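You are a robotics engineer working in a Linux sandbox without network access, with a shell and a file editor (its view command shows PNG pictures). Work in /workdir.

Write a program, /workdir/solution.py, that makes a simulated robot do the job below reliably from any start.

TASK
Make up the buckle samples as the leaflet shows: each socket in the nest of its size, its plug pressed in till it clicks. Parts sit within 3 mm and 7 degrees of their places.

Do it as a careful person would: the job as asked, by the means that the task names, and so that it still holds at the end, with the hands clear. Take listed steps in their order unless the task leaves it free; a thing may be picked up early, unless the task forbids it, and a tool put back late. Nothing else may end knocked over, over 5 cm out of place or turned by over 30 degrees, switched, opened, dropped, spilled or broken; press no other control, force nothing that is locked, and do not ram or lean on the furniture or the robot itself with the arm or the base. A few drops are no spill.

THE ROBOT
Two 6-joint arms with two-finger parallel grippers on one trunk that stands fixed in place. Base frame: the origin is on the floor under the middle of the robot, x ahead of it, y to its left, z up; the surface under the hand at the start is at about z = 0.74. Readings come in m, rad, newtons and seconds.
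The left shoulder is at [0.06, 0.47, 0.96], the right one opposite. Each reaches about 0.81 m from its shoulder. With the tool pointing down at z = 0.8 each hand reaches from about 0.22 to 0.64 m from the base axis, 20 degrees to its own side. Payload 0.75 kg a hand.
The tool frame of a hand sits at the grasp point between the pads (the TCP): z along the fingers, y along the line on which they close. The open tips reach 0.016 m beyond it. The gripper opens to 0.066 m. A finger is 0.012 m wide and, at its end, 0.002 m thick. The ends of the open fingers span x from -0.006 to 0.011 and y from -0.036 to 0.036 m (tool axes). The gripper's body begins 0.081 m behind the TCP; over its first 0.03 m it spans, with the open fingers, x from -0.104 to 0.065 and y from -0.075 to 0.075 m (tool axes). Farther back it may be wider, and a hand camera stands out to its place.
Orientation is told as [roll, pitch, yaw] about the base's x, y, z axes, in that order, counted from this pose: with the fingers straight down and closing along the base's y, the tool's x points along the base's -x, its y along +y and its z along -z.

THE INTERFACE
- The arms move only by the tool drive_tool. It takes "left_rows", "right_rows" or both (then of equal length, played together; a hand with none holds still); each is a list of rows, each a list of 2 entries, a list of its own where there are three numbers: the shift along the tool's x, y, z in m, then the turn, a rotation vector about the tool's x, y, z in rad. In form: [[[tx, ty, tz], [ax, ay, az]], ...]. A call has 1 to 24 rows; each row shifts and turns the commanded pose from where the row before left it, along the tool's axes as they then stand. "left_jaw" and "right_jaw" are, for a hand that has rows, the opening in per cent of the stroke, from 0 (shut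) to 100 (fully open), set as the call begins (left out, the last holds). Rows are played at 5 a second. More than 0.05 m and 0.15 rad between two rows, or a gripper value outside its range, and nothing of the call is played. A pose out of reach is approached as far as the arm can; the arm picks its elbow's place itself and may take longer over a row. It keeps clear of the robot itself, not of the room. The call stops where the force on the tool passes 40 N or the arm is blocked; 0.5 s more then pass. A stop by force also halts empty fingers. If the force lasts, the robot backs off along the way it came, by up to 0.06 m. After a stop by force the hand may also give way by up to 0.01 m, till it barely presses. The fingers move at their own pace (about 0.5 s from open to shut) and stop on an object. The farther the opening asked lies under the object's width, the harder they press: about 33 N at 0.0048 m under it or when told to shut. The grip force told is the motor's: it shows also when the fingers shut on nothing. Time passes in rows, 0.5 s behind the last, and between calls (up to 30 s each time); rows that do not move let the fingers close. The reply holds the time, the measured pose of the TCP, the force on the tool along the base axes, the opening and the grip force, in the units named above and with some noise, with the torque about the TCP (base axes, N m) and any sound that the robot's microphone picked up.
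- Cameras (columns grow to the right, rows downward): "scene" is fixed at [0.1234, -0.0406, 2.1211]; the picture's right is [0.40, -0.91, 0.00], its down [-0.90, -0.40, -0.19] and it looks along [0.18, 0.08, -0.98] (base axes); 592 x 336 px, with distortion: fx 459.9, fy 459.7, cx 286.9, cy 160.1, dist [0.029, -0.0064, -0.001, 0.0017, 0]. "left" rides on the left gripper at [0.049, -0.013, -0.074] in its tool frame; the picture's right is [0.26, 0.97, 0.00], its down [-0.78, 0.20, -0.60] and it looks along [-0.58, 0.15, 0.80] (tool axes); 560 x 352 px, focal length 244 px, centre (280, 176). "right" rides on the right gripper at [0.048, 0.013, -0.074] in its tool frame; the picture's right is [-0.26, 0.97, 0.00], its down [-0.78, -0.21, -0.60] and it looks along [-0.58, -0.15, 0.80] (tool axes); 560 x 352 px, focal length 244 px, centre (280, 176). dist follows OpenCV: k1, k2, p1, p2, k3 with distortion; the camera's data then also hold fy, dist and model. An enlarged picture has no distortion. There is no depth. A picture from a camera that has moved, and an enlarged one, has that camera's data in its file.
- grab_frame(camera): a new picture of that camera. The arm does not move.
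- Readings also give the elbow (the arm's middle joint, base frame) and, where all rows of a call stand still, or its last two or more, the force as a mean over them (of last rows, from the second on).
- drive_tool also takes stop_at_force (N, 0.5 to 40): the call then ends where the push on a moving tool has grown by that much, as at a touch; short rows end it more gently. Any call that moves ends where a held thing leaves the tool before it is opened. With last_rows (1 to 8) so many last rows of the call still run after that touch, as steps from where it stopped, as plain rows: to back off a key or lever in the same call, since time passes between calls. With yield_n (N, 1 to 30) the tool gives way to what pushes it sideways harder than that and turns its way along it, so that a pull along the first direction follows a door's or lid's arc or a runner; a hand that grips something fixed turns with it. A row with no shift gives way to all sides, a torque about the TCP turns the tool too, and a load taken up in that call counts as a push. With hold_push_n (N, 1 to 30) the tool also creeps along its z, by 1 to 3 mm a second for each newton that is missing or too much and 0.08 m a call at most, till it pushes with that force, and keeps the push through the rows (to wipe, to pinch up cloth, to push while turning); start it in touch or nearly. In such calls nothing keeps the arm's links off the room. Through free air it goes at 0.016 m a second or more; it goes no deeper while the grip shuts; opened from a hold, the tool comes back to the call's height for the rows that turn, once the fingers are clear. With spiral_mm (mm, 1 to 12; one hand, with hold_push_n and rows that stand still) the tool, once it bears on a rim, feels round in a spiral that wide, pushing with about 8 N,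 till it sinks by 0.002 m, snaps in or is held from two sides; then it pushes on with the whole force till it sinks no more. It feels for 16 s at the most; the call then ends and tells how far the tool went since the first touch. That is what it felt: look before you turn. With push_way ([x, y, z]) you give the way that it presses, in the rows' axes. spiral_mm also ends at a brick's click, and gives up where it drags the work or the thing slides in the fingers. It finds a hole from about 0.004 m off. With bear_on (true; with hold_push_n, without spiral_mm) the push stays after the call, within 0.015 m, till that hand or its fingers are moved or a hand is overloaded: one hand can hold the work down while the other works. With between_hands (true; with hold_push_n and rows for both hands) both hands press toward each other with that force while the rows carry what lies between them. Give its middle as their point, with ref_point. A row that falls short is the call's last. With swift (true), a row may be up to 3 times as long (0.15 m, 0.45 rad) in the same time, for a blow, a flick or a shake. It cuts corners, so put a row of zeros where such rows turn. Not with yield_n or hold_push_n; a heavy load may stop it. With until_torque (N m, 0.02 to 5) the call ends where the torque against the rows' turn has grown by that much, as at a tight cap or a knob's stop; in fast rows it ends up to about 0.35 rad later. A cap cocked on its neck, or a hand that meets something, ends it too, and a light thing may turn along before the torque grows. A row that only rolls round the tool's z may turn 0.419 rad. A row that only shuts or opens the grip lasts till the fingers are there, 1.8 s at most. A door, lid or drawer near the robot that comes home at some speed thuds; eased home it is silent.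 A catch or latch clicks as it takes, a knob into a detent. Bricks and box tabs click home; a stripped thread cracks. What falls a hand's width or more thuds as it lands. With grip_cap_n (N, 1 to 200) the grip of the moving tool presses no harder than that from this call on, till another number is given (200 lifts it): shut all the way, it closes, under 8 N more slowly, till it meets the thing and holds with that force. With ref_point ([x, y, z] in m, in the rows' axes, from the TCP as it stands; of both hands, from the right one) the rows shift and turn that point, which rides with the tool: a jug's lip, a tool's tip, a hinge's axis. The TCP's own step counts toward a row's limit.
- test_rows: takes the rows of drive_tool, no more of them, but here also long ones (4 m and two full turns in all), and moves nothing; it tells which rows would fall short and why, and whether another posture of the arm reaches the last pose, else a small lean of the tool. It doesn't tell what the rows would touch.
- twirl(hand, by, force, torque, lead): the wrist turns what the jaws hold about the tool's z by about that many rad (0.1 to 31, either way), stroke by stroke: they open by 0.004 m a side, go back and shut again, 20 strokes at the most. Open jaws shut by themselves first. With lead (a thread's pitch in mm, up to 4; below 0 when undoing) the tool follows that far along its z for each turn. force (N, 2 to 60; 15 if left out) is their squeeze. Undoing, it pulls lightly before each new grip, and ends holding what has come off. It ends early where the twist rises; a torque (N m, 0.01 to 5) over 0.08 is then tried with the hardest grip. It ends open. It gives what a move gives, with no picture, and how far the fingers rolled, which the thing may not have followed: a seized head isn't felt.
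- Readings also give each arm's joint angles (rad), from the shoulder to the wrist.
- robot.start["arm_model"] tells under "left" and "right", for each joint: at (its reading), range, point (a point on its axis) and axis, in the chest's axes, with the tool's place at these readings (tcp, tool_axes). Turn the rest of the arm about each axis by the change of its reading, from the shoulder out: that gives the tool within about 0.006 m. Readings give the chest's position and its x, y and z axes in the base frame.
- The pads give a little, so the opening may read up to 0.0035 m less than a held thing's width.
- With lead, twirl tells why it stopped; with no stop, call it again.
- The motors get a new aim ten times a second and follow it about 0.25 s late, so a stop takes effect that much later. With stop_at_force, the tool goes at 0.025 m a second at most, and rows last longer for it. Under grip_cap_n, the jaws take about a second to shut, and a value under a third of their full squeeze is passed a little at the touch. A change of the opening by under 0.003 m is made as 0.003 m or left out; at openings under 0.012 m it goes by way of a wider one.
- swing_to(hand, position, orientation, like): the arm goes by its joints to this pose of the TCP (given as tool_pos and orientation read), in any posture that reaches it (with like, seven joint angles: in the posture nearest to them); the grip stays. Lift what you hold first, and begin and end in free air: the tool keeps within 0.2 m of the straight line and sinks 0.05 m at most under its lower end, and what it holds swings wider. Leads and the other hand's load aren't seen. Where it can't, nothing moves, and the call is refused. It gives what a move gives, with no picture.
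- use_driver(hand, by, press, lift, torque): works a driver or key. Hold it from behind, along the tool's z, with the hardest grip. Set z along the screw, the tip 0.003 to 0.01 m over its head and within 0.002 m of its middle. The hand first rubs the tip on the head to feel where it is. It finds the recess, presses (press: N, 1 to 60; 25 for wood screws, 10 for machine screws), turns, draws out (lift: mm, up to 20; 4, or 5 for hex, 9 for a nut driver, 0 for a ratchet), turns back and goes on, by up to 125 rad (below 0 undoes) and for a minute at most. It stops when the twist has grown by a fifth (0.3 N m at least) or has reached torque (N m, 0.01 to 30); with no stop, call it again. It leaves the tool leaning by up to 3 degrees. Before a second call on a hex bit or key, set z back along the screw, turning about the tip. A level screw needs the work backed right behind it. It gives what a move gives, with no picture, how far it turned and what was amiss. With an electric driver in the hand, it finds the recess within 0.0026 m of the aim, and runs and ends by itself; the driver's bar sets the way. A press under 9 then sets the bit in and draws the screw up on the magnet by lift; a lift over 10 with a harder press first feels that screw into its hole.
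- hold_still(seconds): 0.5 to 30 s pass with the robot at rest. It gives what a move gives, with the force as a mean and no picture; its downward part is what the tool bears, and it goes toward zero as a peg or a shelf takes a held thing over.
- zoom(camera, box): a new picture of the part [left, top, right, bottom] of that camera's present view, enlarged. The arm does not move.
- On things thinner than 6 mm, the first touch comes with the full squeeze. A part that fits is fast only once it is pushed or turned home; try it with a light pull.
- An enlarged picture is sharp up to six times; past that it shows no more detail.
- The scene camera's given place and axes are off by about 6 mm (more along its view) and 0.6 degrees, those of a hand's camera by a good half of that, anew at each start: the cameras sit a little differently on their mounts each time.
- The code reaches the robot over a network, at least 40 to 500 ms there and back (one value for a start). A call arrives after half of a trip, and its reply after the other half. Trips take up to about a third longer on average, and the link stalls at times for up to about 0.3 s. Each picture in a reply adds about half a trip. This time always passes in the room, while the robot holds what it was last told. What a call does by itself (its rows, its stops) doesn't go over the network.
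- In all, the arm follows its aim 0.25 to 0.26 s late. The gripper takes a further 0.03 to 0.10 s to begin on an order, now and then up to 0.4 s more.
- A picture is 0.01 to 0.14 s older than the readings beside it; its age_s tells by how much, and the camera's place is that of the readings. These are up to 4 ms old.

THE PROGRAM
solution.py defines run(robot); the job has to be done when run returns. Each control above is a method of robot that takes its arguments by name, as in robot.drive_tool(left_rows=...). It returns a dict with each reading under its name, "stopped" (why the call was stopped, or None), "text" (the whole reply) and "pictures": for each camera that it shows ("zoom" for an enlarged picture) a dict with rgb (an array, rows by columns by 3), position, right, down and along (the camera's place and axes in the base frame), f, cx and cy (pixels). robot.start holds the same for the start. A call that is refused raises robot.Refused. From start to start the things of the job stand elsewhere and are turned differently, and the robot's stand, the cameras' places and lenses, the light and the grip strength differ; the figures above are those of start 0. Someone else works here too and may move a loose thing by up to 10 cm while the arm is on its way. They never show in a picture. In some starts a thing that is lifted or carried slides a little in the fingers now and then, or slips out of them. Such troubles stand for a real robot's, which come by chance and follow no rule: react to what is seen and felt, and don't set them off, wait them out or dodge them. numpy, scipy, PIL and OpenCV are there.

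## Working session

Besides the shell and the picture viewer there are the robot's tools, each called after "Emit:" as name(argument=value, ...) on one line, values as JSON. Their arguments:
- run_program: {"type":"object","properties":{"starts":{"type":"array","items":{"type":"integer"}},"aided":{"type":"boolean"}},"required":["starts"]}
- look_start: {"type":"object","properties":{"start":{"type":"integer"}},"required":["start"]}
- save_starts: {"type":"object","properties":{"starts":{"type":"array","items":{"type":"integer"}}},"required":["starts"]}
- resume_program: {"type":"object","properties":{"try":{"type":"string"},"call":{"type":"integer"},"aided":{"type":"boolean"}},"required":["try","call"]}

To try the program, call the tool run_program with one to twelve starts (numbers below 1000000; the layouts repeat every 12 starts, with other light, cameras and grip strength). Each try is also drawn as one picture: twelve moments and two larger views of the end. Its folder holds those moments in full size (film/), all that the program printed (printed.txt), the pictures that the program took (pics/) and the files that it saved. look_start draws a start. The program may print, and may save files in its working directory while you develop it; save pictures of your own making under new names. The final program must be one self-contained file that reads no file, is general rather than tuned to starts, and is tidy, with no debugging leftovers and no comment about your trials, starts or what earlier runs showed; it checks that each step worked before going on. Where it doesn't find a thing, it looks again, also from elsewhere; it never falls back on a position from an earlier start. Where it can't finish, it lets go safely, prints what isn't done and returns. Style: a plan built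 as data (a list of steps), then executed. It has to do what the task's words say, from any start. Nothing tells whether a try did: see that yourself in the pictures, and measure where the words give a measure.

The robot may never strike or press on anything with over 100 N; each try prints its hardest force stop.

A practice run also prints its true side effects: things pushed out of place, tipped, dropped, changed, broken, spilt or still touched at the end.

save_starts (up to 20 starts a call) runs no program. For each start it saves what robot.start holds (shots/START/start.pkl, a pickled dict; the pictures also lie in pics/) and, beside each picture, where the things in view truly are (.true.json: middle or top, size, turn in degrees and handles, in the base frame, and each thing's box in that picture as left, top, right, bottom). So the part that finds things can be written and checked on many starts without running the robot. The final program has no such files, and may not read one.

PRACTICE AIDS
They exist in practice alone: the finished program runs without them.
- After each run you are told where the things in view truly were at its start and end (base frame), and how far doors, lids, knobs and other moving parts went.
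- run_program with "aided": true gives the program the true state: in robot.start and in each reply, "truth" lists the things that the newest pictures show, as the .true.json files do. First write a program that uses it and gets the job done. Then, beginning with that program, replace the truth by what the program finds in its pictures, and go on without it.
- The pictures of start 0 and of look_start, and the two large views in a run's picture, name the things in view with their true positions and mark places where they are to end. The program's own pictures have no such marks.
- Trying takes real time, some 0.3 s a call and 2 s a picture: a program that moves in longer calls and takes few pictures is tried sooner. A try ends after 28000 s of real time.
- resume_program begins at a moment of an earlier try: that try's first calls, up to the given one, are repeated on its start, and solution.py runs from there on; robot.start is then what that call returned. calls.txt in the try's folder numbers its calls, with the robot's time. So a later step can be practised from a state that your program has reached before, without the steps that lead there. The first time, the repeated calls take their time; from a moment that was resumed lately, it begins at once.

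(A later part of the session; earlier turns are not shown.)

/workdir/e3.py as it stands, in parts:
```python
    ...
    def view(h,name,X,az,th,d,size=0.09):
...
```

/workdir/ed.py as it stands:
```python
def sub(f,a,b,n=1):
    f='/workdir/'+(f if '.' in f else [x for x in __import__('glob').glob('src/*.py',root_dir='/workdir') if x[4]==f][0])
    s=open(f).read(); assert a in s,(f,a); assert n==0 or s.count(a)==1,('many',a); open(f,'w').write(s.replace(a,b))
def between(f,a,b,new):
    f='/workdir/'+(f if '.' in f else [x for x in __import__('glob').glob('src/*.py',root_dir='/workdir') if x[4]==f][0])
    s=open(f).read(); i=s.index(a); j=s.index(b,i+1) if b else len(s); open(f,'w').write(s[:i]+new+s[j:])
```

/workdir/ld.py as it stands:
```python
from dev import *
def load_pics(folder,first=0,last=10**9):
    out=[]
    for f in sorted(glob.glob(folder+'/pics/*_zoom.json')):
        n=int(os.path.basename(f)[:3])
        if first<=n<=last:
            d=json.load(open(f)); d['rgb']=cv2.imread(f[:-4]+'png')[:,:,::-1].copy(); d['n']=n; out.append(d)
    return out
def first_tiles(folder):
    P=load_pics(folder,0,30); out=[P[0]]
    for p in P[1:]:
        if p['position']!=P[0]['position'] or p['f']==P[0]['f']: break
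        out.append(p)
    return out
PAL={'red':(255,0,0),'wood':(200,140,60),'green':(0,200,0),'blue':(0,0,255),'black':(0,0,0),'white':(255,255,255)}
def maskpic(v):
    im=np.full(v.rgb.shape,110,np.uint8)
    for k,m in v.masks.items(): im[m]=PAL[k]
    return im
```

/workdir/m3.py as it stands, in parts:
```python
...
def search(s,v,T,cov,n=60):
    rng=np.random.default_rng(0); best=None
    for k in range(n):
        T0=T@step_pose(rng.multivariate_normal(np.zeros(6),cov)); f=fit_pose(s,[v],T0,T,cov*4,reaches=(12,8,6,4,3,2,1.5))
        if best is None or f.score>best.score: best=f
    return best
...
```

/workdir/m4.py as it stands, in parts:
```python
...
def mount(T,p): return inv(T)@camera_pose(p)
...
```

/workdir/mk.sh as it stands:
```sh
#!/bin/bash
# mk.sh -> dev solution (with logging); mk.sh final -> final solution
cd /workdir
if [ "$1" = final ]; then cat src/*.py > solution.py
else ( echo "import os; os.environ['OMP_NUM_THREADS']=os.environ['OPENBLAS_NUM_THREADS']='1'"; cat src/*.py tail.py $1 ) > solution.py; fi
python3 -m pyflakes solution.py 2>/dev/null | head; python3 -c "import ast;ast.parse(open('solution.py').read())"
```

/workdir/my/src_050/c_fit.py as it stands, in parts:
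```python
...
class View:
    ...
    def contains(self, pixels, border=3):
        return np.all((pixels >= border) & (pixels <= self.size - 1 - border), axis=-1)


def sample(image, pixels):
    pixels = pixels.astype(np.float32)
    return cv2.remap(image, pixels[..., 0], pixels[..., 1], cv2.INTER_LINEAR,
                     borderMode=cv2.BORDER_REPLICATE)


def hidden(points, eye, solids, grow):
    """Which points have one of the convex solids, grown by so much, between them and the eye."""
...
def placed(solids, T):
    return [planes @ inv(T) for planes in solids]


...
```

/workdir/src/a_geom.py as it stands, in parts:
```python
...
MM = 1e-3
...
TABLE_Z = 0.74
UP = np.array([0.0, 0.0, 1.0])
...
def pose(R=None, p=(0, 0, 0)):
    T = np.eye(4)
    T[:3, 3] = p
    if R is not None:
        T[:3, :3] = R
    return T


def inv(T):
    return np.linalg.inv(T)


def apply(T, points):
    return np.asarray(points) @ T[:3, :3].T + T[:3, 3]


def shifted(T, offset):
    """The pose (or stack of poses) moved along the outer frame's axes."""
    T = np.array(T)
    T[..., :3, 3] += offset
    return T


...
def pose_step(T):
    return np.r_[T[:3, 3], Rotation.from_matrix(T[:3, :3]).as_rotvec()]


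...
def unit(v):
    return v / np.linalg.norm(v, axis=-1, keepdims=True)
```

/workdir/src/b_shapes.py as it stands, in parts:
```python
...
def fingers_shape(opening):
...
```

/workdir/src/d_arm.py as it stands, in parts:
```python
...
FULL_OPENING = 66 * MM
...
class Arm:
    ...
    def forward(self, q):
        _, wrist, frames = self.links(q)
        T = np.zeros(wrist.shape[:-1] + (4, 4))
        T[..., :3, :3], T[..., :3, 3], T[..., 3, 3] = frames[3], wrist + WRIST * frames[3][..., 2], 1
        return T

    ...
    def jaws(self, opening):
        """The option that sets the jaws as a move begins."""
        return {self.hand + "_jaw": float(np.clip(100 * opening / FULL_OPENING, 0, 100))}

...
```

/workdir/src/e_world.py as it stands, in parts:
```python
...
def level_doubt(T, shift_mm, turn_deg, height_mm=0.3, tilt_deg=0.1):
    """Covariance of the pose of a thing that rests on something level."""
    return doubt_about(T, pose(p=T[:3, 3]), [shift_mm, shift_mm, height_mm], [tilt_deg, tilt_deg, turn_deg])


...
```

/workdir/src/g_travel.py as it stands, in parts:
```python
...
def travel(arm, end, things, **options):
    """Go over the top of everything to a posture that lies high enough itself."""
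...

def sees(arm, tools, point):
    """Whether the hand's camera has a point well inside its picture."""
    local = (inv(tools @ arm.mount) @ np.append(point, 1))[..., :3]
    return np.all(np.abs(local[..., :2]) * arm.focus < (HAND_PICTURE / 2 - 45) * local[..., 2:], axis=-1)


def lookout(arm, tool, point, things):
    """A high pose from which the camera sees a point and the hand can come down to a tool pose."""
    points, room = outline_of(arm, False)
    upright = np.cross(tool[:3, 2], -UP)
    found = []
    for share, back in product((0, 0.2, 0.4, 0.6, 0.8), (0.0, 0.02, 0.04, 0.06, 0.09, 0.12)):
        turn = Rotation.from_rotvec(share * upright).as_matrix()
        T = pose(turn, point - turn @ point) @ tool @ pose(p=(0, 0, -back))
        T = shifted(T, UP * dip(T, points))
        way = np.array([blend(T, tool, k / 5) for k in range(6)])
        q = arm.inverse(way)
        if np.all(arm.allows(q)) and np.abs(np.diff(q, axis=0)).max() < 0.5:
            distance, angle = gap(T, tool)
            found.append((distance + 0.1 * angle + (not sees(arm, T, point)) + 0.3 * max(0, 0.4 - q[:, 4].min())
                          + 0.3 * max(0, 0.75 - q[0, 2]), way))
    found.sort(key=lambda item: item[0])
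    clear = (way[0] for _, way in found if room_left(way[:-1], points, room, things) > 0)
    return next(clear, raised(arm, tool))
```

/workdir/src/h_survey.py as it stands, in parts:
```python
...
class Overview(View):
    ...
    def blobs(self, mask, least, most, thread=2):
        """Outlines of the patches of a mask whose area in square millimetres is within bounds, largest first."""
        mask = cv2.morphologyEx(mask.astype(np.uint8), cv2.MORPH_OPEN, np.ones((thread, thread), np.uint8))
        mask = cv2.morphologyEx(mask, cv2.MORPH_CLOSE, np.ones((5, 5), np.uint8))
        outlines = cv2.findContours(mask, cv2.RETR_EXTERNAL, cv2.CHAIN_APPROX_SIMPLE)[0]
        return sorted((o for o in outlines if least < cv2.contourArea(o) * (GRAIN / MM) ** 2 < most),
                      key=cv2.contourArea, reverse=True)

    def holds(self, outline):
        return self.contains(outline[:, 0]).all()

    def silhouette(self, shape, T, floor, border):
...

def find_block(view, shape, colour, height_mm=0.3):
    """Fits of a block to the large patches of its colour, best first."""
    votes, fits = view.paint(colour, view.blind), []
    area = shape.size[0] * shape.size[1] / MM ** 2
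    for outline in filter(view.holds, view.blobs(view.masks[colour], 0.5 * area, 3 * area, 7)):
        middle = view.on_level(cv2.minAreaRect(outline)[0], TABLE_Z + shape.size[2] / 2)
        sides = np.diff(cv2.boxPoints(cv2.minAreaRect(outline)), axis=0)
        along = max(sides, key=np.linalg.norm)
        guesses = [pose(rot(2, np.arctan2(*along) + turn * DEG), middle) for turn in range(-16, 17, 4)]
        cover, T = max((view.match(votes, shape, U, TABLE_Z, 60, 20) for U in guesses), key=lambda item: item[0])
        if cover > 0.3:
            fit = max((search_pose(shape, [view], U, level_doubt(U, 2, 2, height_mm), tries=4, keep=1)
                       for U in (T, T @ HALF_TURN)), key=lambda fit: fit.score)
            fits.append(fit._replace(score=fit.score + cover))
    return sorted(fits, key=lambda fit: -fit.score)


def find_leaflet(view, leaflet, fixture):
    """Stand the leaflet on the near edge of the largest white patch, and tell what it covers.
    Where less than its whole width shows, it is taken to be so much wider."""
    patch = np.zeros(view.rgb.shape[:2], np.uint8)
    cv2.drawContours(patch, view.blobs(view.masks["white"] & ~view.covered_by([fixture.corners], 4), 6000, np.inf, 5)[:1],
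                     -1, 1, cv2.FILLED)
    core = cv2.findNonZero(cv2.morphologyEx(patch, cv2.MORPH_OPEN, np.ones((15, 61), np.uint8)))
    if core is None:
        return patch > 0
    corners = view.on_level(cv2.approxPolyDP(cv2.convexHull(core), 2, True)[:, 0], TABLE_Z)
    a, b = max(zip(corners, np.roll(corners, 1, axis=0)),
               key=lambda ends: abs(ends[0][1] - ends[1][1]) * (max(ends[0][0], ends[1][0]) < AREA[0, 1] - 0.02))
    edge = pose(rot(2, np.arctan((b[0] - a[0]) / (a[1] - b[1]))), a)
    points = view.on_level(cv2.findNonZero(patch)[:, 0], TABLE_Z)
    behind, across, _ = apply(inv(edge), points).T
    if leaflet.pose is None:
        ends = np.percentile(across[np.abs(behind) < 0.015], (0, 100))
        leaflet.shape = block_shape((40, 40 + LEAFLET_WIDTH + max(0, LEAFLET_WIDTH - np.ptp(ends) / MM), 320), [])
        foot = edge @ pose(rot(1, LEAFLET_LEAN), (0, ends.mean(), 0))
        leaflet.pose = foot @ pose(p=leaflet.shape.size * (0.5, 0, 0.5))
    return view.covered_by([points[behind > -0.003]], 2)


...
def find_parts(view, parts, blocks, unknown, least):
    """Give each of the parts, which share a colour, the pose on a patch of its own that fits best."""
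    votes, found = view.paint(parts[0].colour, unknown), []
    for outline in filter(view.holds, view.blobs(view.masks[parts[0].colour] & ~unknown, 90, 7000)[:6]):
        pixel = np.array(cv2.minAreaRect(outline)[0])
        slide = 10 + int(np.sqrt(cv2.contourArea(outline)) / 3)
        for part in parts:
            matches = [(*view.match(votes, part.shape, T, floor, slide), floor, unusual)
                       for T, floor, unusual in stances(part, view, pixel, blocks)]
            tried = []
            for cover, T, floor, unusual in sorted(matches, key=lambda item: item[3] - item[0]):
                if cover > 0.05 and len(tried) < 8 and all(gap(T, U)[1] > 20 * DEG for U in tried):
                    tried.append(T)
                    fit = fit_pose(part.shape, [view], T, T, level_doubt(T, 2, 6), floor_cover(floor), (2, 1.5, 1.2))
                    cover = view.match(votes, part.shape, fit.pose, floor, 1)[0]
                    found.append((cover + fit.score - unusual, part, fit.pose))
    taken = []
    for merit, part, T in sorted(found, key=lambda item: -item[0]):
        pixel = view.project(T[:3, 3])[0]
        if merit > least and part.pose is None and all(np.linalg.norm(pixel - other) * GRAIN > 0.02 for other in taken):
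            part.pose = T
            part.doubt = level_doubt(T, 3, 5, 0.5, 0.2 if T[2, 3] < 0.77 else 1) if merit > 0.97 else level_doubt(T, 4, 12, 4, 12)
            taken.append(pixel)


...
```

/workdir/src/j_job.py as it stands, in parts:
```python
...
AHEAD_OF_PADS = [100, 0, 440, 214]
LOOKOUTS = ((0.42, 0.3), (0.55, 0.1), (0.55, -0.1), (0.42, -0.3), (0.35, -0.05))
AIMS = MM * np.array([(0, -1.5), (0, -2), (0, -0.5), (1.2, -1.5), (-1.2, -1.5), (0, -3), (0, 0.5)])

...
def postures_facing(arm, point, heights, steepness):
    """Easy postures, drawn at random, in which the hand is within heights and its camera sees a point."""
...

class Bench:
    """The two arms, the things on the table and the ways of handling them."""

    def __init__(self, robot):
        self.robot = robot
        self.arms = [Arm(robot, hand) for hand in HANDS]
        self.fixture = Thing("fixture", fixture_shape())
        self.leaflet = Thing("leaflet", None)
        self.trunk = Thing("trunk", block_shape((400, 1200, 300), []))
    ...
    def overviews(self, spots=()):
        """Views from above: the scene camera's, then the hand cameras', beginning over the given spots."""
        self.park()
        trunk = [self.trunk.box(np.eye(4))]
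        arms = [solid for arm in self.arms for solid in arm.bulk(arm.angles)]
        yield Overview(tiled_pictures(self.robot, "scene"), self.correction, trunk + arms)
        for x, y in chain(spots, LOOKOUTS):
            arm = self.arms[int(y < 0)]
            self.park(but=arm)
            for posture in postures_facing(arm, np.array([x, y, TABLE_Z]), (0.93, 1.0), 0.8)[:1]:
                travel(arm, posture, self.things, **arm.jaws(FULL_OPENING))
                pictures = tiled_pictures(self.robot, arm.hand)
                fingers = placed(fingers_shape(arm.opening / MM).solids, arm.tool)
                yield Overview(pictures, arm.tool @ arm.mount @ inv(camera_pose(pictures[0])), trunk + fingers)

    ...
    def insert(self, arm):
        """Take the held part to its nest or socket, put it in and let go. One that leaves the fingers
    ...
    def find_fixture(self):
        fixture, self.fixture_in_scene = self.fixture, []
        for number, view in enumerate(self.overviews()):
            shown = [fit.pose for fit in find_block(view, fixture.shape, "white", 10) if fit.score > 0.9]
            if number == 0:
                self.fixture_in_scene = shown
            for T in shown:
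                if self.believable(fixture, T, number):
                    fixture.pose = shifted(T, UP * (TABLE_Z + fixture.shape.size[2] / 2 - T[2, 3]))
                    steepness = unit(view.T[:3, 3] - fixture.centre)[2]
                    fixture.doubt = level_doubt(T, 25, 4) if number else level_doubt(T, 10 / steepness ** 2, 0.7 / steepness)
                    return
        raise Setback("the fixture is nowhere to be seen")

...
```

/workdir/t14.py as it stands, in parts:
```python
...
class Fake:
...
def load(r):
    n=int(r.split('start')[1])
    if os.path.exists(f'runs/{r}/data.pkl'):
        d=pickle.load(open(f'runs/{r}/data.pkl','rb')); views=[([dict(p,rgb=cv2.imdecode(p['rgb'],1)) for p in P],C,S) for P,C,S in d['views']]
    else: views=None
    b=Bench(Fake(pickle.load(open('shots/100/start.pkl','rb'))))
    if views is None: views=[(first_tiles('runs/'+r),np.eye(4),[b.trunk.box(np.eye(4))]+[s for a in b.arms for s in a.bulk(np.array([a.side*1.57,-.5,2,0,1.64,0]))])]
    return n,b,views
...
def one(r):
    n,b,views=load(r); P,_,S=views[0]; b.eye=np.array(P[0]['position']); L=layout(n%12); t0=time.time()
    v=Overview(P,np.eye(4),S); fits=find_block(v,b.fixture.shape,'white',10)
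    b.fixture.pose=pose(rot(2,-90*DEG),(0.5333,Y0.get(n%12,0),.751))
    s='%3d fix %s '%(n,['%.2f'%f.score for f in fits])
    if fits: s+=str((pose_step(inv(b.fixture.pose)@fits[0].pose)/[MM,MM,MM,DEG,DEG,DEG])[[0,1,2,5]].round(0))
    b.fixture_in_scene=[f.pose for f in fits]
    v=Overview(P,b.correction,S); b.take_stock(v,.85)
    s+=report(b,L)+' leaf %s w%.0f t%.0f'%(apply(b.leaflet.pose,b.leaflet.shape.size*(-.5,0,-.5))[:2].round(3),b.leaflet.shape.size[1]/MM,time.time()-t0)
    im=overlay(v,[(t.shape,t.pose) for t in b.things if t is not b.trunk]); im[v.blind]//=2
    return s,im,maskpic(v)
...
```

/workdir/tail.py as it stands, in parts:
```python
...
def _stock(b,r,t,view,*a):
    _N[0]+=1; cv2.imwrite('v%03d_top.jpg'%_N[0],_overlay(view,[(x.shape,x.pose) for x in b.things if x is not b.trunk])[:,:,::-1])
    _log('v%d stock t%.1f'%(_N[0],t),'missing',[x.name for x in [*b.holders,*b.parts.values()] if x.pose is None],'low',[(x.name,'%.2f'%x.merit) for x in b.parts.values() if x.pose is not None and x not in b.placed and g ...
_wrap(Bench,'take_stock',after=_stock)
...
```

View /workdir/my/a.png

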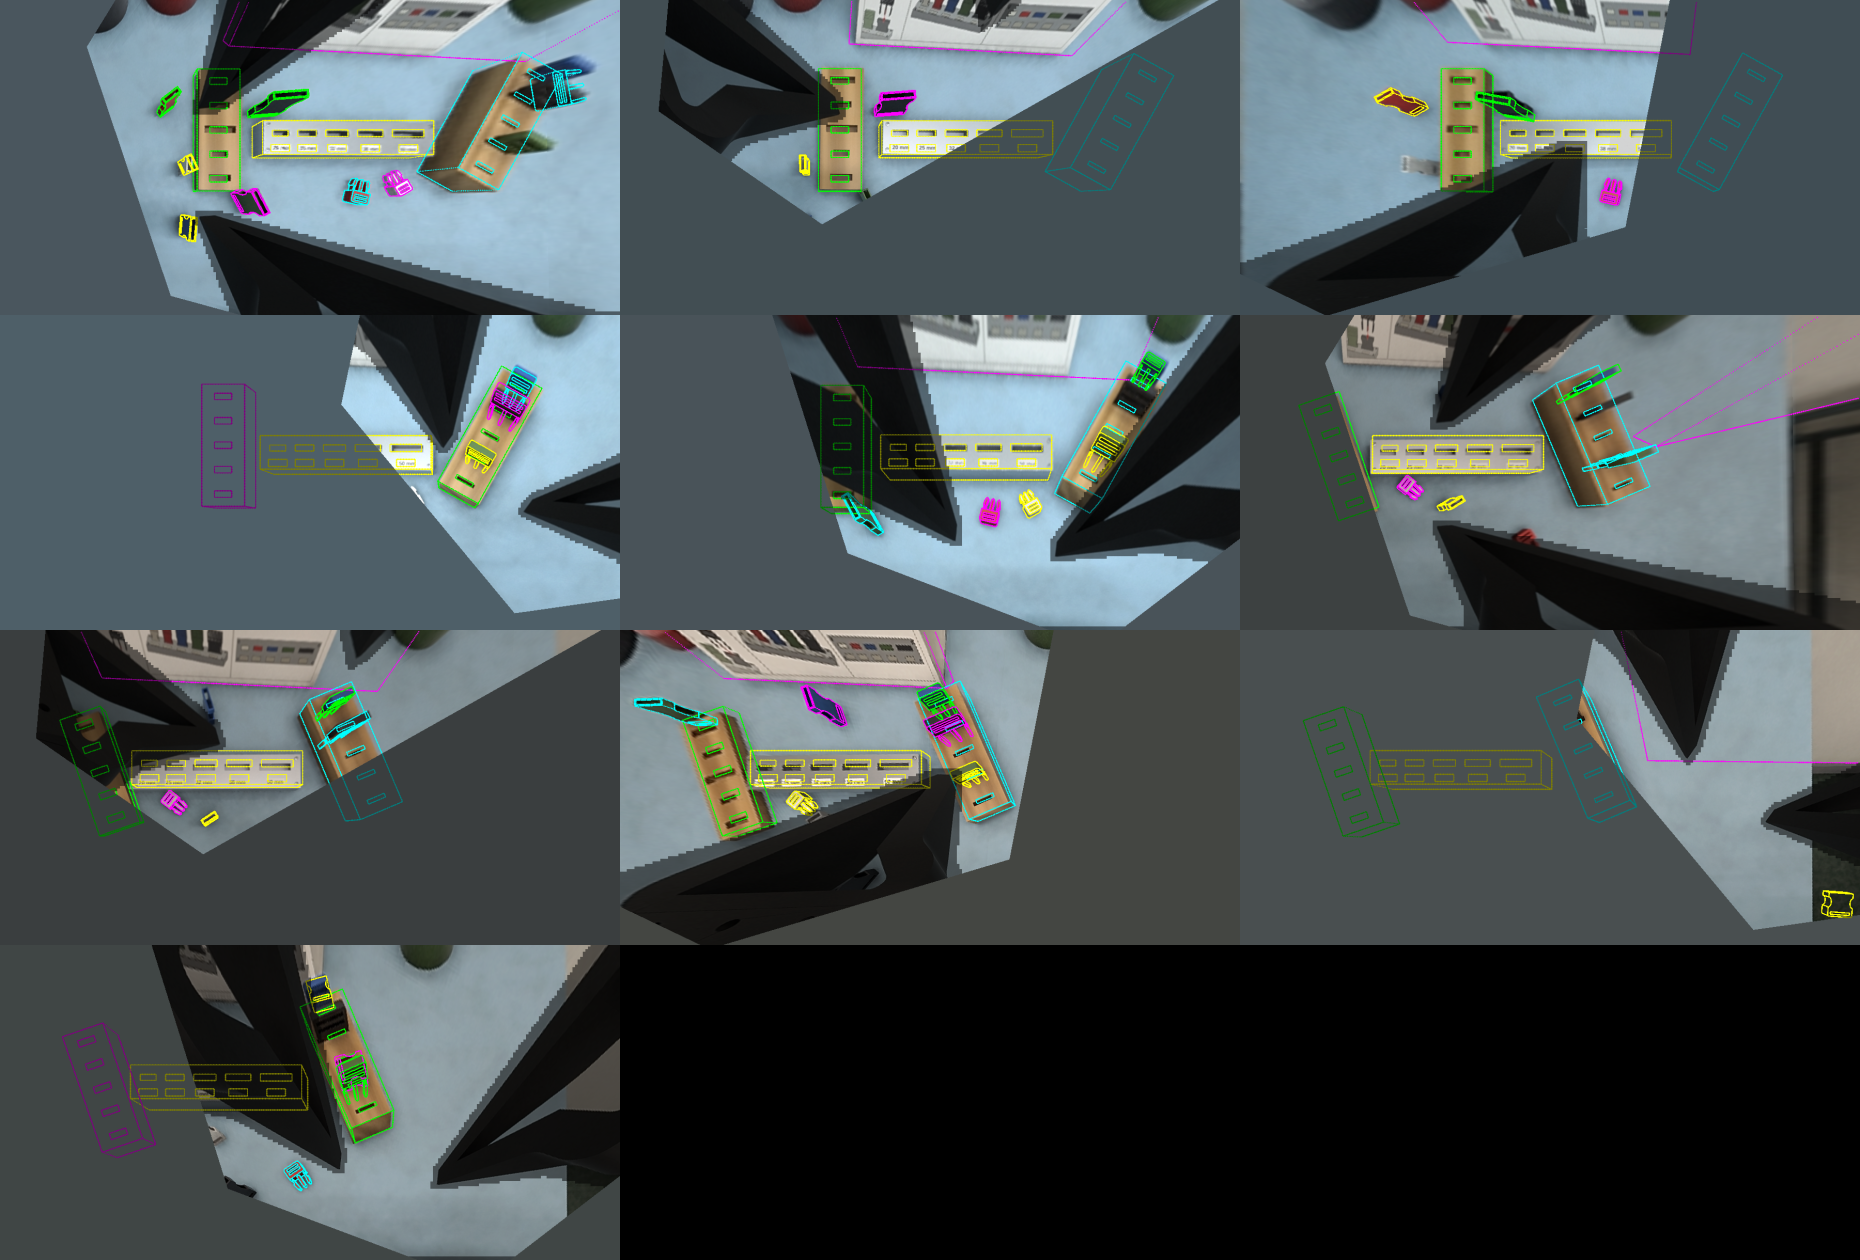

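```bash
cd /workdir; cat > /tmp/e.py <<'E'
import sys; sys.path.insert(0,'/workdir')
from ed import *
sub('h','''        return self.contains(outline[:, 0]).all()
''','''        """Whether a patch lies inside the view, with little of its outline where the view is blind."""
        points = outline[:, 0]
        edge = np.max([sample(np.uint8(self.blind), points[None] + step) for step in product((-3, 3), (-3, 3))], axis=0)
        return self.contains(points).all() and edge.mean() < 0.25
''')
sub('h','cv2.RETR_EXTERNAL, cv2.CHAIN_APPROX_SIMPLE','cv2.RETR_EXTERNAL, cv2.CHAIN_APPROX_NONE')
sub('h','''def find_block(view, shape, colour, height_mm=0.3):
    """Fits of a block to the large patches of its colour, best first."""''','''def find_block(view, shape, colour, *play):
    """Fits of a block to the large patches of its colour, best first; play is its freedom in height and tilt."""''')
sub('h','level_doubt(U, 2, 2, height_mm)','level_doubt(U, 2, 2, *play)')
sub('h','''def find_leaflet(''','''def levelled(T, eye, height):
    """Where a block truly lies that a camera, a little out of true, shows at a pose."""
    turn = Rotation.from_rotvec(np.cross(T[:3, 2], UP)).as_matrix()
    return pose(turn @ T[:3, :3], (*(eye + turn @ (T[:3, 3] - eye))[:2], height))


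def find_leaflet(''')
sub('j','''            shown = [fit.pose for fit in find_block(view, fixture.shape, "white", 10) if fit.score > 0.9]
''','''            fits = find_block(view, fixture.shape, "white", 10, 3 if number else 0.6)
            shown = [fit.pose for fit in fits if fit.score > 0.9]
''')
sub('j','''fixture.pose = shifted(T, UP * (TABLE_Z + fixture.shape.size[2] / 2 - T[2, 3]))''','''fixture.pose = levelled(T, view.T[:3, 3], TABLE_Z + fixture.shape.size[2] / 2)''')
sub('t14.py',"'white',10)","'white',10,.6)")
sub('t14.py',"    b.fixture_in_scene=","    s+=str((pose_step(inv(b.fixture.pose)@levelled(fits[0].pose,b.eye,.751))/MM)[:2].round(0))\n    b.fixture_in_scene=")
sub('j','''            for posture in postures_facing(arm, np.array([x, y, TABLE_Z]), (0.93, 1.0), 0.8)[:1]:
                travel(arm, posture, self.things, **arm.jaws(FULL_OPENING))
''','''            point = np.array([x, y, TABLE_Z])
            postures = postures_facing(arm, point, (0.93, 1.0), 0.8)
            if len(postures):
                travel(arm, max(postures, key=lambda q: share_seen(arm, q, point)), self.things, **arm.jaws(FULL_OPENING))
''')
sub('j','''class Bench:''','''def share_seen(arm, q, point):
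    """How much of the table round a point the hand's camera sees past the open fingers."""
    offsets = np.array(list(product(*[np.linspace(-0.15, 0.15, 11)] * 2, [0])))
    spots = apply(inv(arm.forward(q)), point + offsets)
    free = sees(arm, np.eye(4), spots.T) & ~hidden(spots, arm.mount[:3, 3], OPEN_FINGERS.solids, 3 * MM)
    return np.average(free, weights=np.exp(-np.sum((offsets / 0.12) ** 2, axis=1)))


class Bench:''')
sub('j','''LOOKOUTS = ((0.42, 0.3), (0.55, 0.1), (0.55, -0.1), (0.42, -0.3), (0.35, -0.05))
''','''OPEN_FINGERS = fingers_shape(FULL_OPENING / MM)
LOOKOUTS = ((0.55, 0.35), (0.36, 0.25), (0.58, 0.08), (0.36, -0.05), (0.58, -0.15), (0.45, -0.35))
''')
sub('j','free = sees(arm, np.eye(4), spots.T) &','free = sees(arm, spots) &')
sub('g','''def sees(arm, tools, point):
    """Whether the hand's camera has a point well inside its picture."""
    local = (inv(tools @ arm.mount) @ np.append(point, 1))[..., :3]
''','''def sees(arm, points):
    """Whether the hand's camera has points, given in the tool's axes, well inside its picture."""
    local = apply(inv(arm.mount), points)
''')
sub('g','(not sees(arm, T, point))','(not sees(arm, apply(inv(T), point)))')
sub('j','''                fingers = placed(fingers_shape(arm.opening / MM).solids, arm.tool)
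''','''                fingers = placed(OPEN_FINGERS.solids, arm.tool)
''')
E
python3 /tmp/e.py; python3 t14.py '055_*' '050_start2[45]' '050_start3[03]' | cut -c1-200
cat > /tmp/c.py <<'E'
from t14 import *
import time
b=Bench(Fake(pickle.load(open('shots/100/start.pkl','rb'))))
for x,y in LOOKOUTS+((0.7,0.0),(0.68,-.2),(.3,0),(.65,.5),(.28,-.3)):
    a=b.arms[int(y<0)]; p=np.array([x,y,.74]); t=time.time(); Q=postures_facing(a,p,(0.93,1.0),0.8); S=[share_seen(a,q,p) for q in Q]
    print(x,y,len(Q),np.round(np.percentile(S,[0,50,100]),2) if len(Q) else '', Q[np.argmax(S)].round(2) if len(Q) else '','%.1f'%(time.time()-t))
E
cp /tmp/c.py c1.py; python3 c1.py
```

```text
100 fix ['1.61'] [ 4. 12.  5. -0.][6. 4.] |1,0 |0,0 |2,8 |1,0 |1,0 |0,180 BAD red plug |3,1 |1,0 |1,0 |1,0 |0,1 |1,0 leaf [ 0.675 -0.068] w460 t15
102 fix ['1.27'] [-1. -1.  5. -1.][  2. -11.] |1,0 |1,0 |1,2 |1,1 |1,0 |1,0 |0,1 |1,1 |1,0 |2,1 |6,90 BAD black socket |2,1 leaf [0.739 0.003] w460 t14
104 fix ['1.51'] [-10.  -9.   9.   0.][-11.  -5.] |2,0 |0,0 |1,8 |1,0 |0,0 |0,0 |1,1 |1,1 |2,1 |0,1 |1,2 |1,1 leaf [0.725 0.209] w460 t12
125 fix ['1.41'] [ 6.  5. 11.  0.][5. 2.] |1,0 |2,0 |0,4 |2,0 |1,1 |1,0 |1,1 |1,1 |1,0 |1,1 |2,0 |2,1 leaf [0.724 0.031] w460 t15
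133 fix ['1.59'] [-9.  5.  2.  0.][1. 9.] |1,0 |1,0 |2,1 |1,1 |0,0 |1,0 |1,1 |2,1 |1,1 |1,1 |2,0 |2,1 leaf [ 0.734 -0.065] w460 t16
148 fix ['1.50'] [ 7.  1. -1. -0.][8. 2.] |2,0 |1,0 |1,1 |2,7 |1,1 |red plug MISSING |3,0 |1,0 |1,2 |4,0 |1,1 |1,0 leaf [ 0.673 -0.088] w460 t11
153 fix ['1.41'] [ -6.   3. -14.   1.][ 1. -4.] |2,1 |1,0 |2,1 |1,0 |3,4 |1,0 |1,2 |1,0 |1,1 |1,0 |black socket MISSING |1,1 leaf [ 0.726 -0.032] w460 t15
164 fix ['1.36'] [-1.  5. 25. -0.][-0. -0.] |1,0 |0,0 |0,0 |1,0 |1,0 |1,0 |0,0 |1,0 |1,1 |0,1 |1,0 |1,0 leaf [0.725 0.212] w460 t15
171 fix ['1.35'] [-60.  11.  -8.   0.][-42. -11.] |2,1 |13,1 BAD plug holder |3,0 |7,0 |3,1 |11,1 BAD red plug |6,1 |13,0 BAD blue plug |8,1 |10,0 BAD green plug |4,4 |12,0 BAD black plug leaf [ 0.726
 26 fix ['1.42'] [ 0. -7.  7. -0.][ 6. -5.] |1,0 |1,0 |1,1 |2,0 |1,0 |1,1 |1,1 |1,0 |1,1 |1,0 |1,0 |2,0 leaf [0.735 0.041] w460 t13
 28 fix ['1.36'] [  0. -15.   2.  -1.][ -5. -18.] |1,1 |0,1 |0,1 |2,0 |3,0 |red plug MISSING |1,0 |3,0 |1,1 |2,1 |2,0 |10,1 BAD black plug leaf [ 0.673 -0.087] w460 t16
 35 fix ['1.39'] [-6.  3.  4.  0.][-16.   0.] |0,0 |1,0 |1,0 |1,1 |1,0 |2,0 |0,1 |1,1 |1,1 |1,1 |1,1 |black plug MISSING leaf [0.743 0.047] w460 t16
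 24 fix ['1.43'] [-3.  5. 12.  0.][-3. -6.] |1,0 |1,0 |1,1 |1,0 |0,1 |1,1 |1,0 |2,5 |1,1 |1,0 |1,1 |1,0 leaf [ 0.722 -0.036] w460 t14
 25 fix ['1.43'] [10.  2. -1.  1.][8. 1.] |1,0 |1,0 |2,0 |1,0 |0,1 |1,0 |1,1 |2,0 |1,1 |1,0 |2,0 |2,0 leaf [ 0.734 -0.073] w460 t14
 30 fix ['1.41'] [ 5. -5. 14.  0.][ 3. -8.] |1,0 |1,0 |1,1 |1,0 |1,0 |1,0 |1,1 |1,1 |1,1 |1,1 |4,8 |2,1 leaf [0.739 0.005] w460 t11
 33 fix ['1.53'] [ 14. -14.   8.  -0.][13. -9.] |1,0 |1,0 |2,1 |1,0 |1,0 |1,0 |1,0 |2,0 |1,1 |1,0 |1,0 |2,0 leaf [ 0.723 -0.04 ] w460 t10
0.55 0.35 80 [0.39 0.72 0.95] [-0.52 -0.06  1.97  0.08  0.63 -2.18] 0.1
0.36 0.25 80 [0.38 0.75 0.92] [-0.37  0.08  1.63  0.21  1.57  1.48] 0.0
0.58 0.08 80 [0.37 0.71 0.97] [-0.76  0.14  1.62  0.44  1.11  1.03] 0.0
0.36 -0.05 80 [0.4  0.74 0.92] [ 0.92 -0.07  1.81 -0.08  1.39 -0.32] 0.1
0.58 -0.15 80 [0.39 0.74 0.95] [ 0.71 -0.07  1.93  0.31  0.57  1.48] 0.0
0.45 -0.35 80 [0.37 0.7  0.91] [-0.   -0.13  1.9   0.03  1.51 -0.84] 0.0
0.7 0.0 68 [0.42 0.79 0.97] [-0.47  0.32  1.5  -0.86  0.72 -1.08] 0.0
0.68 -0.2 80 [0.4  0.75 0.94] [0.58 0.44 1.16 0.19 1.11 1.55] 0.1
0.3 0 80 [0.38 0.74 0.91] [-1.38 -0.06  1.97  0.08  0.63 -2.18] 0.0
0.65 0.5 80 [0.34 0.72 0.94] [ 0.14  0.11  1.91 -0.73  0.79 -0.58] 0.0
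0.28 -0.3 80 [0.4  0.74 0.91] [0.79 0.23 1.54 0.34 1.62 1.5 ] 0.0
```

```bash
cd /workdir; cat > /tmp/e.py <<'E'
import sys; sys.path.insert(0,'/workdir')
from ed import *
sub('h','''            part.pose = T
            part.doubt = level_doubt(T, 3, 5, 0.5, 0.2 if T[2, 3] < 0.77 else 1) if merit > 0.97 else level_doubt(T, 4, 12, 4, 12)
''','''            shift = 3 / max(0.55, unit(view.T[:3, 3] - T[:3, 3])[2]) ** 2
            sure, unsure = (shift, 5, 0.5, 0.2 if T[2, 3] < 0.77 else 1), (shift + 1, 12, 4, 12)
            part.pose, part.doubt = T, level_doubt(T, *(sure if merit > 0.97 else unsure))
''')
E
python3 /tmp/e.py; grep -h "Setback" runs/050_start{24,25,27,28,29,30,31,32,33,34}/printed.txt | sort | uniq -c; sed -n '/^c39 /,/^c46 /p' runs/050_start28/log.txt | cut -c1-120; grep -E "^c4[0-6] " runs/050_start28/trace.txt
python3 - <<'E'
import glob,re,numpy as np,collections
E=collections.defaultdict(list); T=[]
for f in sorted(glob.glob('runs/050_start*/log.txt')):
    cur=None; seq=''
    for l in open(f):
        m=re.search(r'TILT (\w+ \w+) est ([\d.]+) true (\d+)',l)
        if m:
            cur=m.group(1); d=float(m.group(2))-int(m.group(3)); T.append(d)
            if abs(d)>2.2: print(f[5:16],l.strip())
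        if 'ENTER' in l: seq+='E' if 'True' in l else 'x'
        if 'PRESSED' in l:
            seq+='P' if 'True' in l else 'n'
            if 'True' in l: E[cur.split()[1]].append(seq); seq=''
for k,v in E.items(): print(k,collections.Counter(v))
print(len(T),np.std(T))
E
```

```text
      1 Setback at the blue plug into its socket: the blue plug is no longer where it was.
      1 Setback at the white socket into the 20 mm nest: the left hand did not get round the white socket.
      2 Setback at the white socket into the 20 mm nest: the white socket is no longer where it was.
c39    v19 see search white socket 0.80 344 [-0.3 -0.3 0.1 | 0.0 0.1 -0.0]
c40   home_in [-0.4 0.3 -0.1 | 0.1 0.0 -0.3]
c45   home_in [4.2 0.5 2.2 | -0.1 0.6 0.2]
c45 !! take Setback the left hand did not get round the white socket
c45 !! move Setback the left hand did not get round the white socket
c45 !! seat Setback the left hand did not get round the white socket
c45 -- recover real 206 cpu 36
c45 -- let_go real 206 cpu 36
c46   jaws 50.1 -> 50.0, 0 N
c40 l 4 q -0.686 0.997 0.951 0.312 0.661 -0.579 p 0.600 0.077 0.797 F -13 9 3 w 42.1
c41 l 5 q -0.686 1.040 0.895 0.309 0.670 -0.574 p 0.605 0.073 0.787 F -13 10 3 w 42.1
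c42 l 2 q -0.682 1.049 0.881 0.295 0.677 -0.552 p 0.606 0.073 0.785 F -14 10 3 w 42.1
c43 l 2 q -0.682 1.049 0.885 0.307 0.677 -0.552 p 0.606 0.074 0.785 F 13 -10 -3 w 42.1
c44 l 2 q -0.682 1.047 0.897 0.307 0.668 -0.560 p 0.605 0.075 0.782 F 16 -11 -5 w 42.1
c45 l 2 q -0.682 1.047 0.895 0.305 0.674 -0.562 p 0.604 0.075 0.782 F 1 -0 -5 w 42.1
c46 l 3 q -0.682 1.045 0.895 0.314 0.670 -0.576 p 0.606 0.075 0.784 F 4 -5 -4 w 50.0
socket Counter({'EP': 46, 'xEP': 4})
plug Counter({'EP': 49, 'xxxEP': 1})
373 0.537894619067742
```

```bash
cd /workdir; ./mk.sh; sed -i "s/'low',\[(x.name,'%.2f'%x.merit) for x in b.parts.values() if x.pose is not None and x not in b.placed and getattr(x,'merit',2)<1.02\])/'eye',view.T[:3,3].round(2))/" tail.py; ./mk.sh; grep -c "'eye'" solution.py
```

```text
1
```

Emit:
run_program(starts=[26,35,171,153,148,100,102,164], aided=true)

```text
start 26: the program ran to its end; ended at 1052 s after 606 calls; force stops 0; side effects: none; picture: runs/057_start26/film.png
truly, at the start (base frame, m): white buckle socket middle [0.607, 0.077, 0.76], turned -16.0 degrees; red buckle socket middle [0.388, 0.151, 0.761], turned -53.0 degrees; blue buckle socket middle [0.458, 0.097, 0.762], turned -90.0 degrees; green buckle socket middle [0.643, 0.026, 0.764], turned -9.0 degrees; black buckle socket middle [0.329, 0.273, 0.766], turned 25.0 degrees; white buckle plug middle [0.706, -0.212, 0.745], turned -85.0 degrees; red buckle plug middle [0.354, -0.006, 0.746], turned 29.0 degrees; blue buckle plug middle [0.561, -0.257, 0.778], turned -74.0 degrees; green buckle plug middle [0.422, -0.295, 0.777], turned -74.0 degrees; black buckle plug middle [0.514, -0.27, 0.774], turned -74.0 degrees; plug holder middle [0.468, -0.282, 0.758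], turned -74.0 degrees; socket holder middle [0.551, 0.245, 0.748], turned -90.0 degrees
truly, at the end (base frame, m): white buckle socket middle [0.542, 0.131, 0.77], turned -90.0 degrees; red buckle socket middle [0.542, 0.079, 0.771], turned -91.0 degrees; blue buckle socket middle [0.542, 0.022, 0.772], turned -90.0 degrees; green buckle socket middle [0.542, -0.042, 0.774], turned 90.0 degrees; black buckle socket middle [0.542, -0.116, 0.776], turned -90.0 degrees; white buckle plug middle [0.542, 0.131, 0.79], turned 90.0 degrees; red buckle plug middle [0.542, 0.079, 0.791], turned 89.0 degrees; blue buckle plug middle [0.542, 0.022, 0.792], turned -90.0 degrees; green buckle plug middle [0.542, -0.042, 0.793], turned 90.0 degrees; black buckle plug middle [0.542, -0.116, 0.796], turned -90.0 degrees
Setback at the red plug into its socket: the red plug is not where it seemed to be.
All five buckles are made up.

start 35: the program ran to its end; ended at 991 s after 565 calls; force stops 0; side effects: none; picture: runs/057_start35/film.png
truly, at the start (base frame, m): white buckle socket middle [0.309, 0.193, 0.76], turned 27.0 degrees; red buckle socket middle [0.401, 0.06, 0.761], turned -25.0 degrees; blue buckle socket middle [0.447, -0.023, 0.762], turned 112.0 degrees; green buckle socket middle [0.657, 0.1, 0.764], turned 96.0 degrees; black buckle socket middle [0.447, 0.156, 0.766], turned -166.0 degrees; white buckle plug middle [0.389, -0.117, 0.745], turned -157.0 degrees; red buckle plug middle [0.515, -0.275, 0.746], turned -84.0 degrees; blue buckle plug middle [0.683, -0.159, 0.778], turned -82.0 degrees; green buckle plug middle [0.54, -0.18, 0.777], turned -82.0 degrees; black buckle plug middle [0.635, -0.166, 0.774], turned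 -82.0 degrees; socket holder middle [0.551, 0.295, 0.748], turned -90.0 degrees
truly, at the end (base frame, m): white buckle socket middle [0.542, 0.181, 0.77], turned 90.0 degrees; red buckle socket middle [0.542, 0.129, 0.771], turned -90.0 degrees; blue buckle socket middle [0.542, 0.071, 0.772], turned 90.0 degrees; green buckle socket middle [0.542, 0.008, 0.774], turned 90.0 degrees; black buckle socket middle [0.542, -0.066, 0.776], turned 90.0 degrees; white buckle plug middle [0.542, 0.181, 0.79], turned 90.0 degrees; red buckle plug middle [0.542, 0.129, 0.791], turned 90.0 degrees; blue buckle plug middle [0.542, 0.071, 0.792], turned -91.0 degrees; green buckle plug middle [0.542, 0.008, 0.793], turned -90.0 degrees; black buckle plug middle [0.542, -0.066, 0.796], turned -90.0 degrees
All five buckles are made up.

start 171: the program ran to its end; ended at 1082 s after 535 calls; force stops 0; side effects: none; picture: runs/057_start171/film.png
truly, at the start (base frame, m): white buckle socket middle [0.43, -0.019, 0.76], turned 54.0 degrees; red buckle socket middle [0.438, 0.129, 0.761], turned 158.0 degrees; blue buckle socket middle [0.506, 0.359, 0.762], turned 36.0 degrees; green buckle socket middle [0.29, 0.099, 0.764], turned 148.0 degrees; black buckle socket middle [0.63, 0.146, 0.766], turned -64.0 degrees; white buckle plug middle [0.621, -0.03, 0.745], turned -165.0 degrees; blue buckle plug middle [0.661, -0.274, 0.778], turned -102.0 degrees; green buckle plug middle [0.52, -0.243, 0.777], turned -102.0 degrees; black buckle plug middle [0.614, -0.264, 0.774], turned -102.0 degrees; socket holder middle [0.551, 0.245, 0.748], turned -90.0 degrees
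truly, at the end (base frame, m): white buckle socket middle [0.542, 0.131, 0.77], turned 90.0 degrees; red buckle socket middle [0.542, 0.079, 0.771], turned 90.0 degrees; blue buckle socket middle [0.542, 0.022, 0.772], turned 90.0 degrees; green buckle socket middle [0.542, -0.043, 0.774], turned -90.0 degrees; black buckle socket middle [0.542, -0.116, 0.776], turned -90.0 degrees; white buckle plug middle [0.542, 0.131, 0.79], turned 91.0 degrees; red buckle plug middle [0.542, 0.079, 0.791], turned 90.0 degrees; blue buckle plug middle [0.542, 0.022, 0.792], turned -90.0 degrees; green buckle plug middle [0.542, -0.043, 0.793], turned -90.0 degrees; black buckle plug middle [0.542, -0.116, 0.796], turned -90.0 degrees
All five buckles are made up.

start 153: the program ran to its end; ended at 906 s after 522 calls; force stops 0; side effects: none; picture: runs/057_start153/film.png
truly, at the start (base frame, m): white buckle socket middle [0.476, 0.266, 0.76], turned 179.0 degrees; red buckle socket middle [0.597, 0.3, 0.761], turned 127.0 degrees; blue buckle socket middle [0.358, 0.261, 0.762], turned 176.0 degrees; green buckle socket middle [0.408, 0.143, 0.764], turned -155.0 degrees; black buckle socket middle [0.593, 0.098, 0.766], turned -87.0 degrees; white buckle plug middle [0.45, -0.174, 0.745], turned -60.0 degrees; red buckle plug middle [0.432, -0.094, 0.746], turned -103.0 degrees; blue buckle plug middle [0.641, -0.369, 0.778], turned -119.0 degrees; green buckle plug middle [0.515, -0.3, 0.777], turned -119.0 degrees; black buckle plug middle [0.599, -0.346, 0.774], turned -119.0 degrees; socket holder middle [0.551, 0.195, 0.748], turned -90.0 degrees; plug holder middle [0.557, -0.323, 0.758], turned -119.0 degrees
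truly, at the end (base frame, m): white buckle socket middle [0.542, 0.081, 0.77], turned -90.0 degrees; red buckle socket middle [0.542, 0.029, 0.771], turned 90.0 degrees; blue buckle socket middle [0.542, -0.029, 0.772], turned -90.0 degrees; green buckle socket middle [0.542, -0.093, 0.774], turned -90.0 degrees; black buckle socket middle [0.542, -0.166, 0.776], turned -90.0 degrees; white buckle plug middle [0.542, 0.081, 0.79], turned 90.0 degrees; red buckle plug middle [0.542, 0.029, 0.791], turned 90.0 degrees; blue buckle plug middle [0.542, -0.029, 0.792], turned -90.0 degrees; green buckle plug middle [0.542, -0.093, 0.793], turned -90.0 degrees; black buckle plug middle [0.542, -0.166, 0.796], turned -90.0 degrees
Setback at the white plug into its socket: the white plug is not where it seemed to be.
All five buckles are made up.

start 148: the program ran to its end; ended at 873 s after 503 calls; force stops 0; side effects: none; picture: runs/057_start148/film.png
truly, at the start (base frame, m): white buckle socket middle [0.609, 0.065, 0.76], turned -110.0 degrees; red buckle socket middle [0.377, 0.191, 0.761], turned -99.0 degrees; blue buckle socket middle [0.51, 0.368, 0.762], turned -158.0 degrees; green buckle socket middle [0.617, -0.029, 0.764], turned -41.0 degrees; black buckle socket middle [0.472, -0.004, 0.766], turned 112.0 degrees; white buckle plug middle [0.483, -0.102, 0.745], turned 175.0 degrees; red buckle plug middle [0.463, -0.361, 0.746], turned -88.0 degrees; blue buckle plug middle [0.589, -0.244, 0.778], turned -77.0 degrees; green buckle plug middle [0.449, -0.278, 0.777], turned -77.0 degrees; black buckle plug middle [0.542, -0.255, 0.774], turned -77.0 degrees; plug holder middle [0.495, -0.267, 0.758], turned -77.0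 degrees; socket holder middle [0.551, 0.245, 0.748], turned -90.0 degrees
truly, at the end (base frame, m): white buckle socket middle [0.542, 0.131, 0.77], turned -90.0 degrees; red buckle socket middle [0.542, 0.079, 0.771], turned -90.0 degrees; blue buckle socket middle [0.542, 0.021, 0.772], turned -91.0 degrees; green buckle socket middle [0.542, -0.042, 0.774], turned -90.0 degrees; black buckle socket middle [0.542, -0.116, 0.776], turned 90.0 degrees; white buckle plug middle [0.542, 0.131, 0.79], turned 90.0 degrees; red buckle plug middle [0.542, 0.079, 0.791], turned -90.0 degrees; blue buckle plug middle [0.542, 0.021, 0.792], turned -91.0 degrees; green buckle plug middle [0.542, -0.042, 0.793], turned 90.0 degrees; black buckle plug middle [0.542, -0.116, 0.796], turned -90.0 degrees
All five buckles are made up.

start 100: the program ran to its end; ended at 959 s after 558 calls; force stops 0; side effects: none; picture: runs/057_start100/film.png
truly, at the start (base frame, m): white buckle socket middle [0.609, 0.065, 0.76], turned -110.0 degrees; red buckle socket middle [0.377, 0.191, 0.761], turned -99.0 degrees; blue buckle socket middle [0.51, 0.368, 0.762], turned -158.0 degrees; green buckle socket middle [0.617, -0.029, 0.764], turned -41.0 degrees; black buckle socket middle [0.472, -0.004, 0.766], turned 112.0 degrees; white buckle plug middle [0.483, -0.102, 0.745], turned 175.0 degrees; red buckle plug middle [0.463, -0.361, 0.746], turned -88.0 degrees; blue buckle plug middle [0.589, -0.244, 0.778], turned -77.0 degrees; green buckle plug middle [0.449, -0.278, 0.777], turned -77.0 degrees; black buckle plug middle [0.542, -0.255, 0.774], turned -77.0 degrees; socket holder middle [0.551, 0.245, 0.748], turned -90.0 degrees; plug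 holder middle [0.495, -0.267, 0.758], turned -77.0 degrees
truly, at the end (base frame, m): white buckle socket middle [0.542, 0.131, 0.77], turned -90.0 degrees; red buckle socket middle [0.542, 0.079, 0.771], turned -90.0 degrees; blue buckle socket middle [0.542, 0.021, 0.772], turned -90.0 degrees; green buckle socket middle [0.542, -0.042, 0.774], turned -90.0 degrees; black buckle socket middle [0.542, -0.116, 0.776], turned 90.0 degrees; white buckle plug middle [0.542, 0.131, 0.79], turned 90.0 degrees; red buckle plug middle [0.542, 0.079, 0.791], turned -90.0 degrees; blue buckle plug middle [0.542, 0.021, 0.792], turned -90.0 degrees; green buckle plug middle [0.542, -0.042, 0.793], turned 90.0 degrees; black buckle plug middle [0.542, -0.116, 0.796], turned -90.0 degrees
Setback at the red plug into its socket: the red plug is not where it seemed to be.
All five buckles are made up.

start 102: the program ran to its end; ended at 1162 s after 603 calls; force stops 0; side effects: none; picture: runs/057_start102/film.png
truly, at the start (base frame, m): white buckle socket middle [0.61, 0.13, 0.76], turned 150.0 degrees; red buckle socket middle [0.67, 0.151, 0.761], turned 143.0 degrees; blue buckle socket middle [0.463, 0.028, 0.762], turned -54.0 degrees; green buckle socket middle [0.37, 0.274, 0.764], turned 132.0 degrees; black buckle socket middle [0.352, 0.129, 0.766], turned 31.0 degrees; white buckle plug middle [0.383, -0.27, 0.745], turned 10.0 degrees; red buckle plug middle [0.431, -0.096, 0.746], turned -7.0 degrees; blue buckle plug middle [0.646, -0.193, 0.778], turned -65.0 degrees; green buckle plug middle [0.515, -0.254, 0.777], turned -65.0 degrees; black buckle plug middle [0.602, -0.213, 0.774], turned -65.0 degrees; plug holder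 middle [0.559, -0.234, 0.758], turned -65.0 degrees; socket holder middle [0.551, 0.245, 0.748], turned -90.0 degrees
truly, at the end (base frame, m): white buckle socket middle [0.542, 0.131, 0.77], turned 90.0 degrees; red buckle socket middle [0.542, 0.079, 0.771], turned 90.0 degrees; blue buckle socket middle [0.542, 0.021, 0.772], turned -90.0 degrees; green buckle socket middle [0.542, -0.043, 0.774], turned -90.0 degrees; black buckle socket middle [0.542, -0.116, 0.776], turned 91.0 degrees; white buckle plug middle [0.542, 0.131, 0.79], turned 90.0 degrees; red buckle plug middle [0.542, 0.079, 0.791], turned 90.0 degrees; blue buckle plug middle [0.542, 0.021, 0.792], turned -90.0 degrees; green buckle plug middle [0.542, -0.043, 0.793], turned 90.0 degrees; black buckle plug middle [0.542, -0.116, 0.796], turned -89.0 degrees
All five buckles are made up.

start 164: the program ran to its end; ended at 1147 s after 554 calls; force stops 0; side effects: none; picture: runs/057_start164/film.png
truly, at the start (base frame, m): white buckle socket middle [0.442, 0.211, 0.76], turned -57.0 degrees; red buckle socket middle [0.317, 0.389, 0.761], turned -161.0 degrees; blue buckle socket middle [0.656, 0.212, 0.762], turned -163.0 degrees; green buckle socket middle [0.649, 0.491, 0.764], turned -88.0 degrees; black buckle socket middle [0.316, 0.16, 0.766], turned -41.0 degrees; white buckle plug middle [0.476, 0.282, 0.745], turned 141.0 degrees; red buckle plug middle [0.363, 0.045, 0.746], turned 124.0 degrees; blue buckle plug middle [0.648, -0.018, 0.778], turned -67.0 degrees; green buckle plug middle [0.515, -0.074, 0.777], turned -67.0 degrees; black buckle plug middle [0.604, -0.037, 0.774], turned -67.0 degrees; socket holder middle [0.529, 0.429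, 0.748], turned -71.0 degrees; plug holder middle [0.559, -0.056, 0.758], turned -67.0 degrees
truly, at the end (base frame, m): white buckle socket middle [0.542, 0.331, 0.77], turned -90.0 degrees; red buckle socket middle [0.542, 0.279, 0.771], turned 90.0 degrees; blue buckle socket middle [0.542, 0.221, 0.772], turned 90.0 degrees; green buckle socket middle [0.542, 0.157, 0.774], turned -90.0 degrees; black buckle socket middle [0.542, 0.084, 0.776], turned 90.0 degrees; white buckle plug middle [0.542, 0.331, 0.79], turned 90.0 degrees; red buckle plug middle [0.542, 0.279, 0.791], turned 90.0 degrees; blue buckle plug middle [0.542, 0.221, 0.792], turned -90.0 degrees; green buckle plug middle [0.542, 0.157, 0.793], turned -90.0 degrees; black buckle plug middle [0.542, 0.084, 0.796], turned -90.0 degrees
All five buckles are made up.
```

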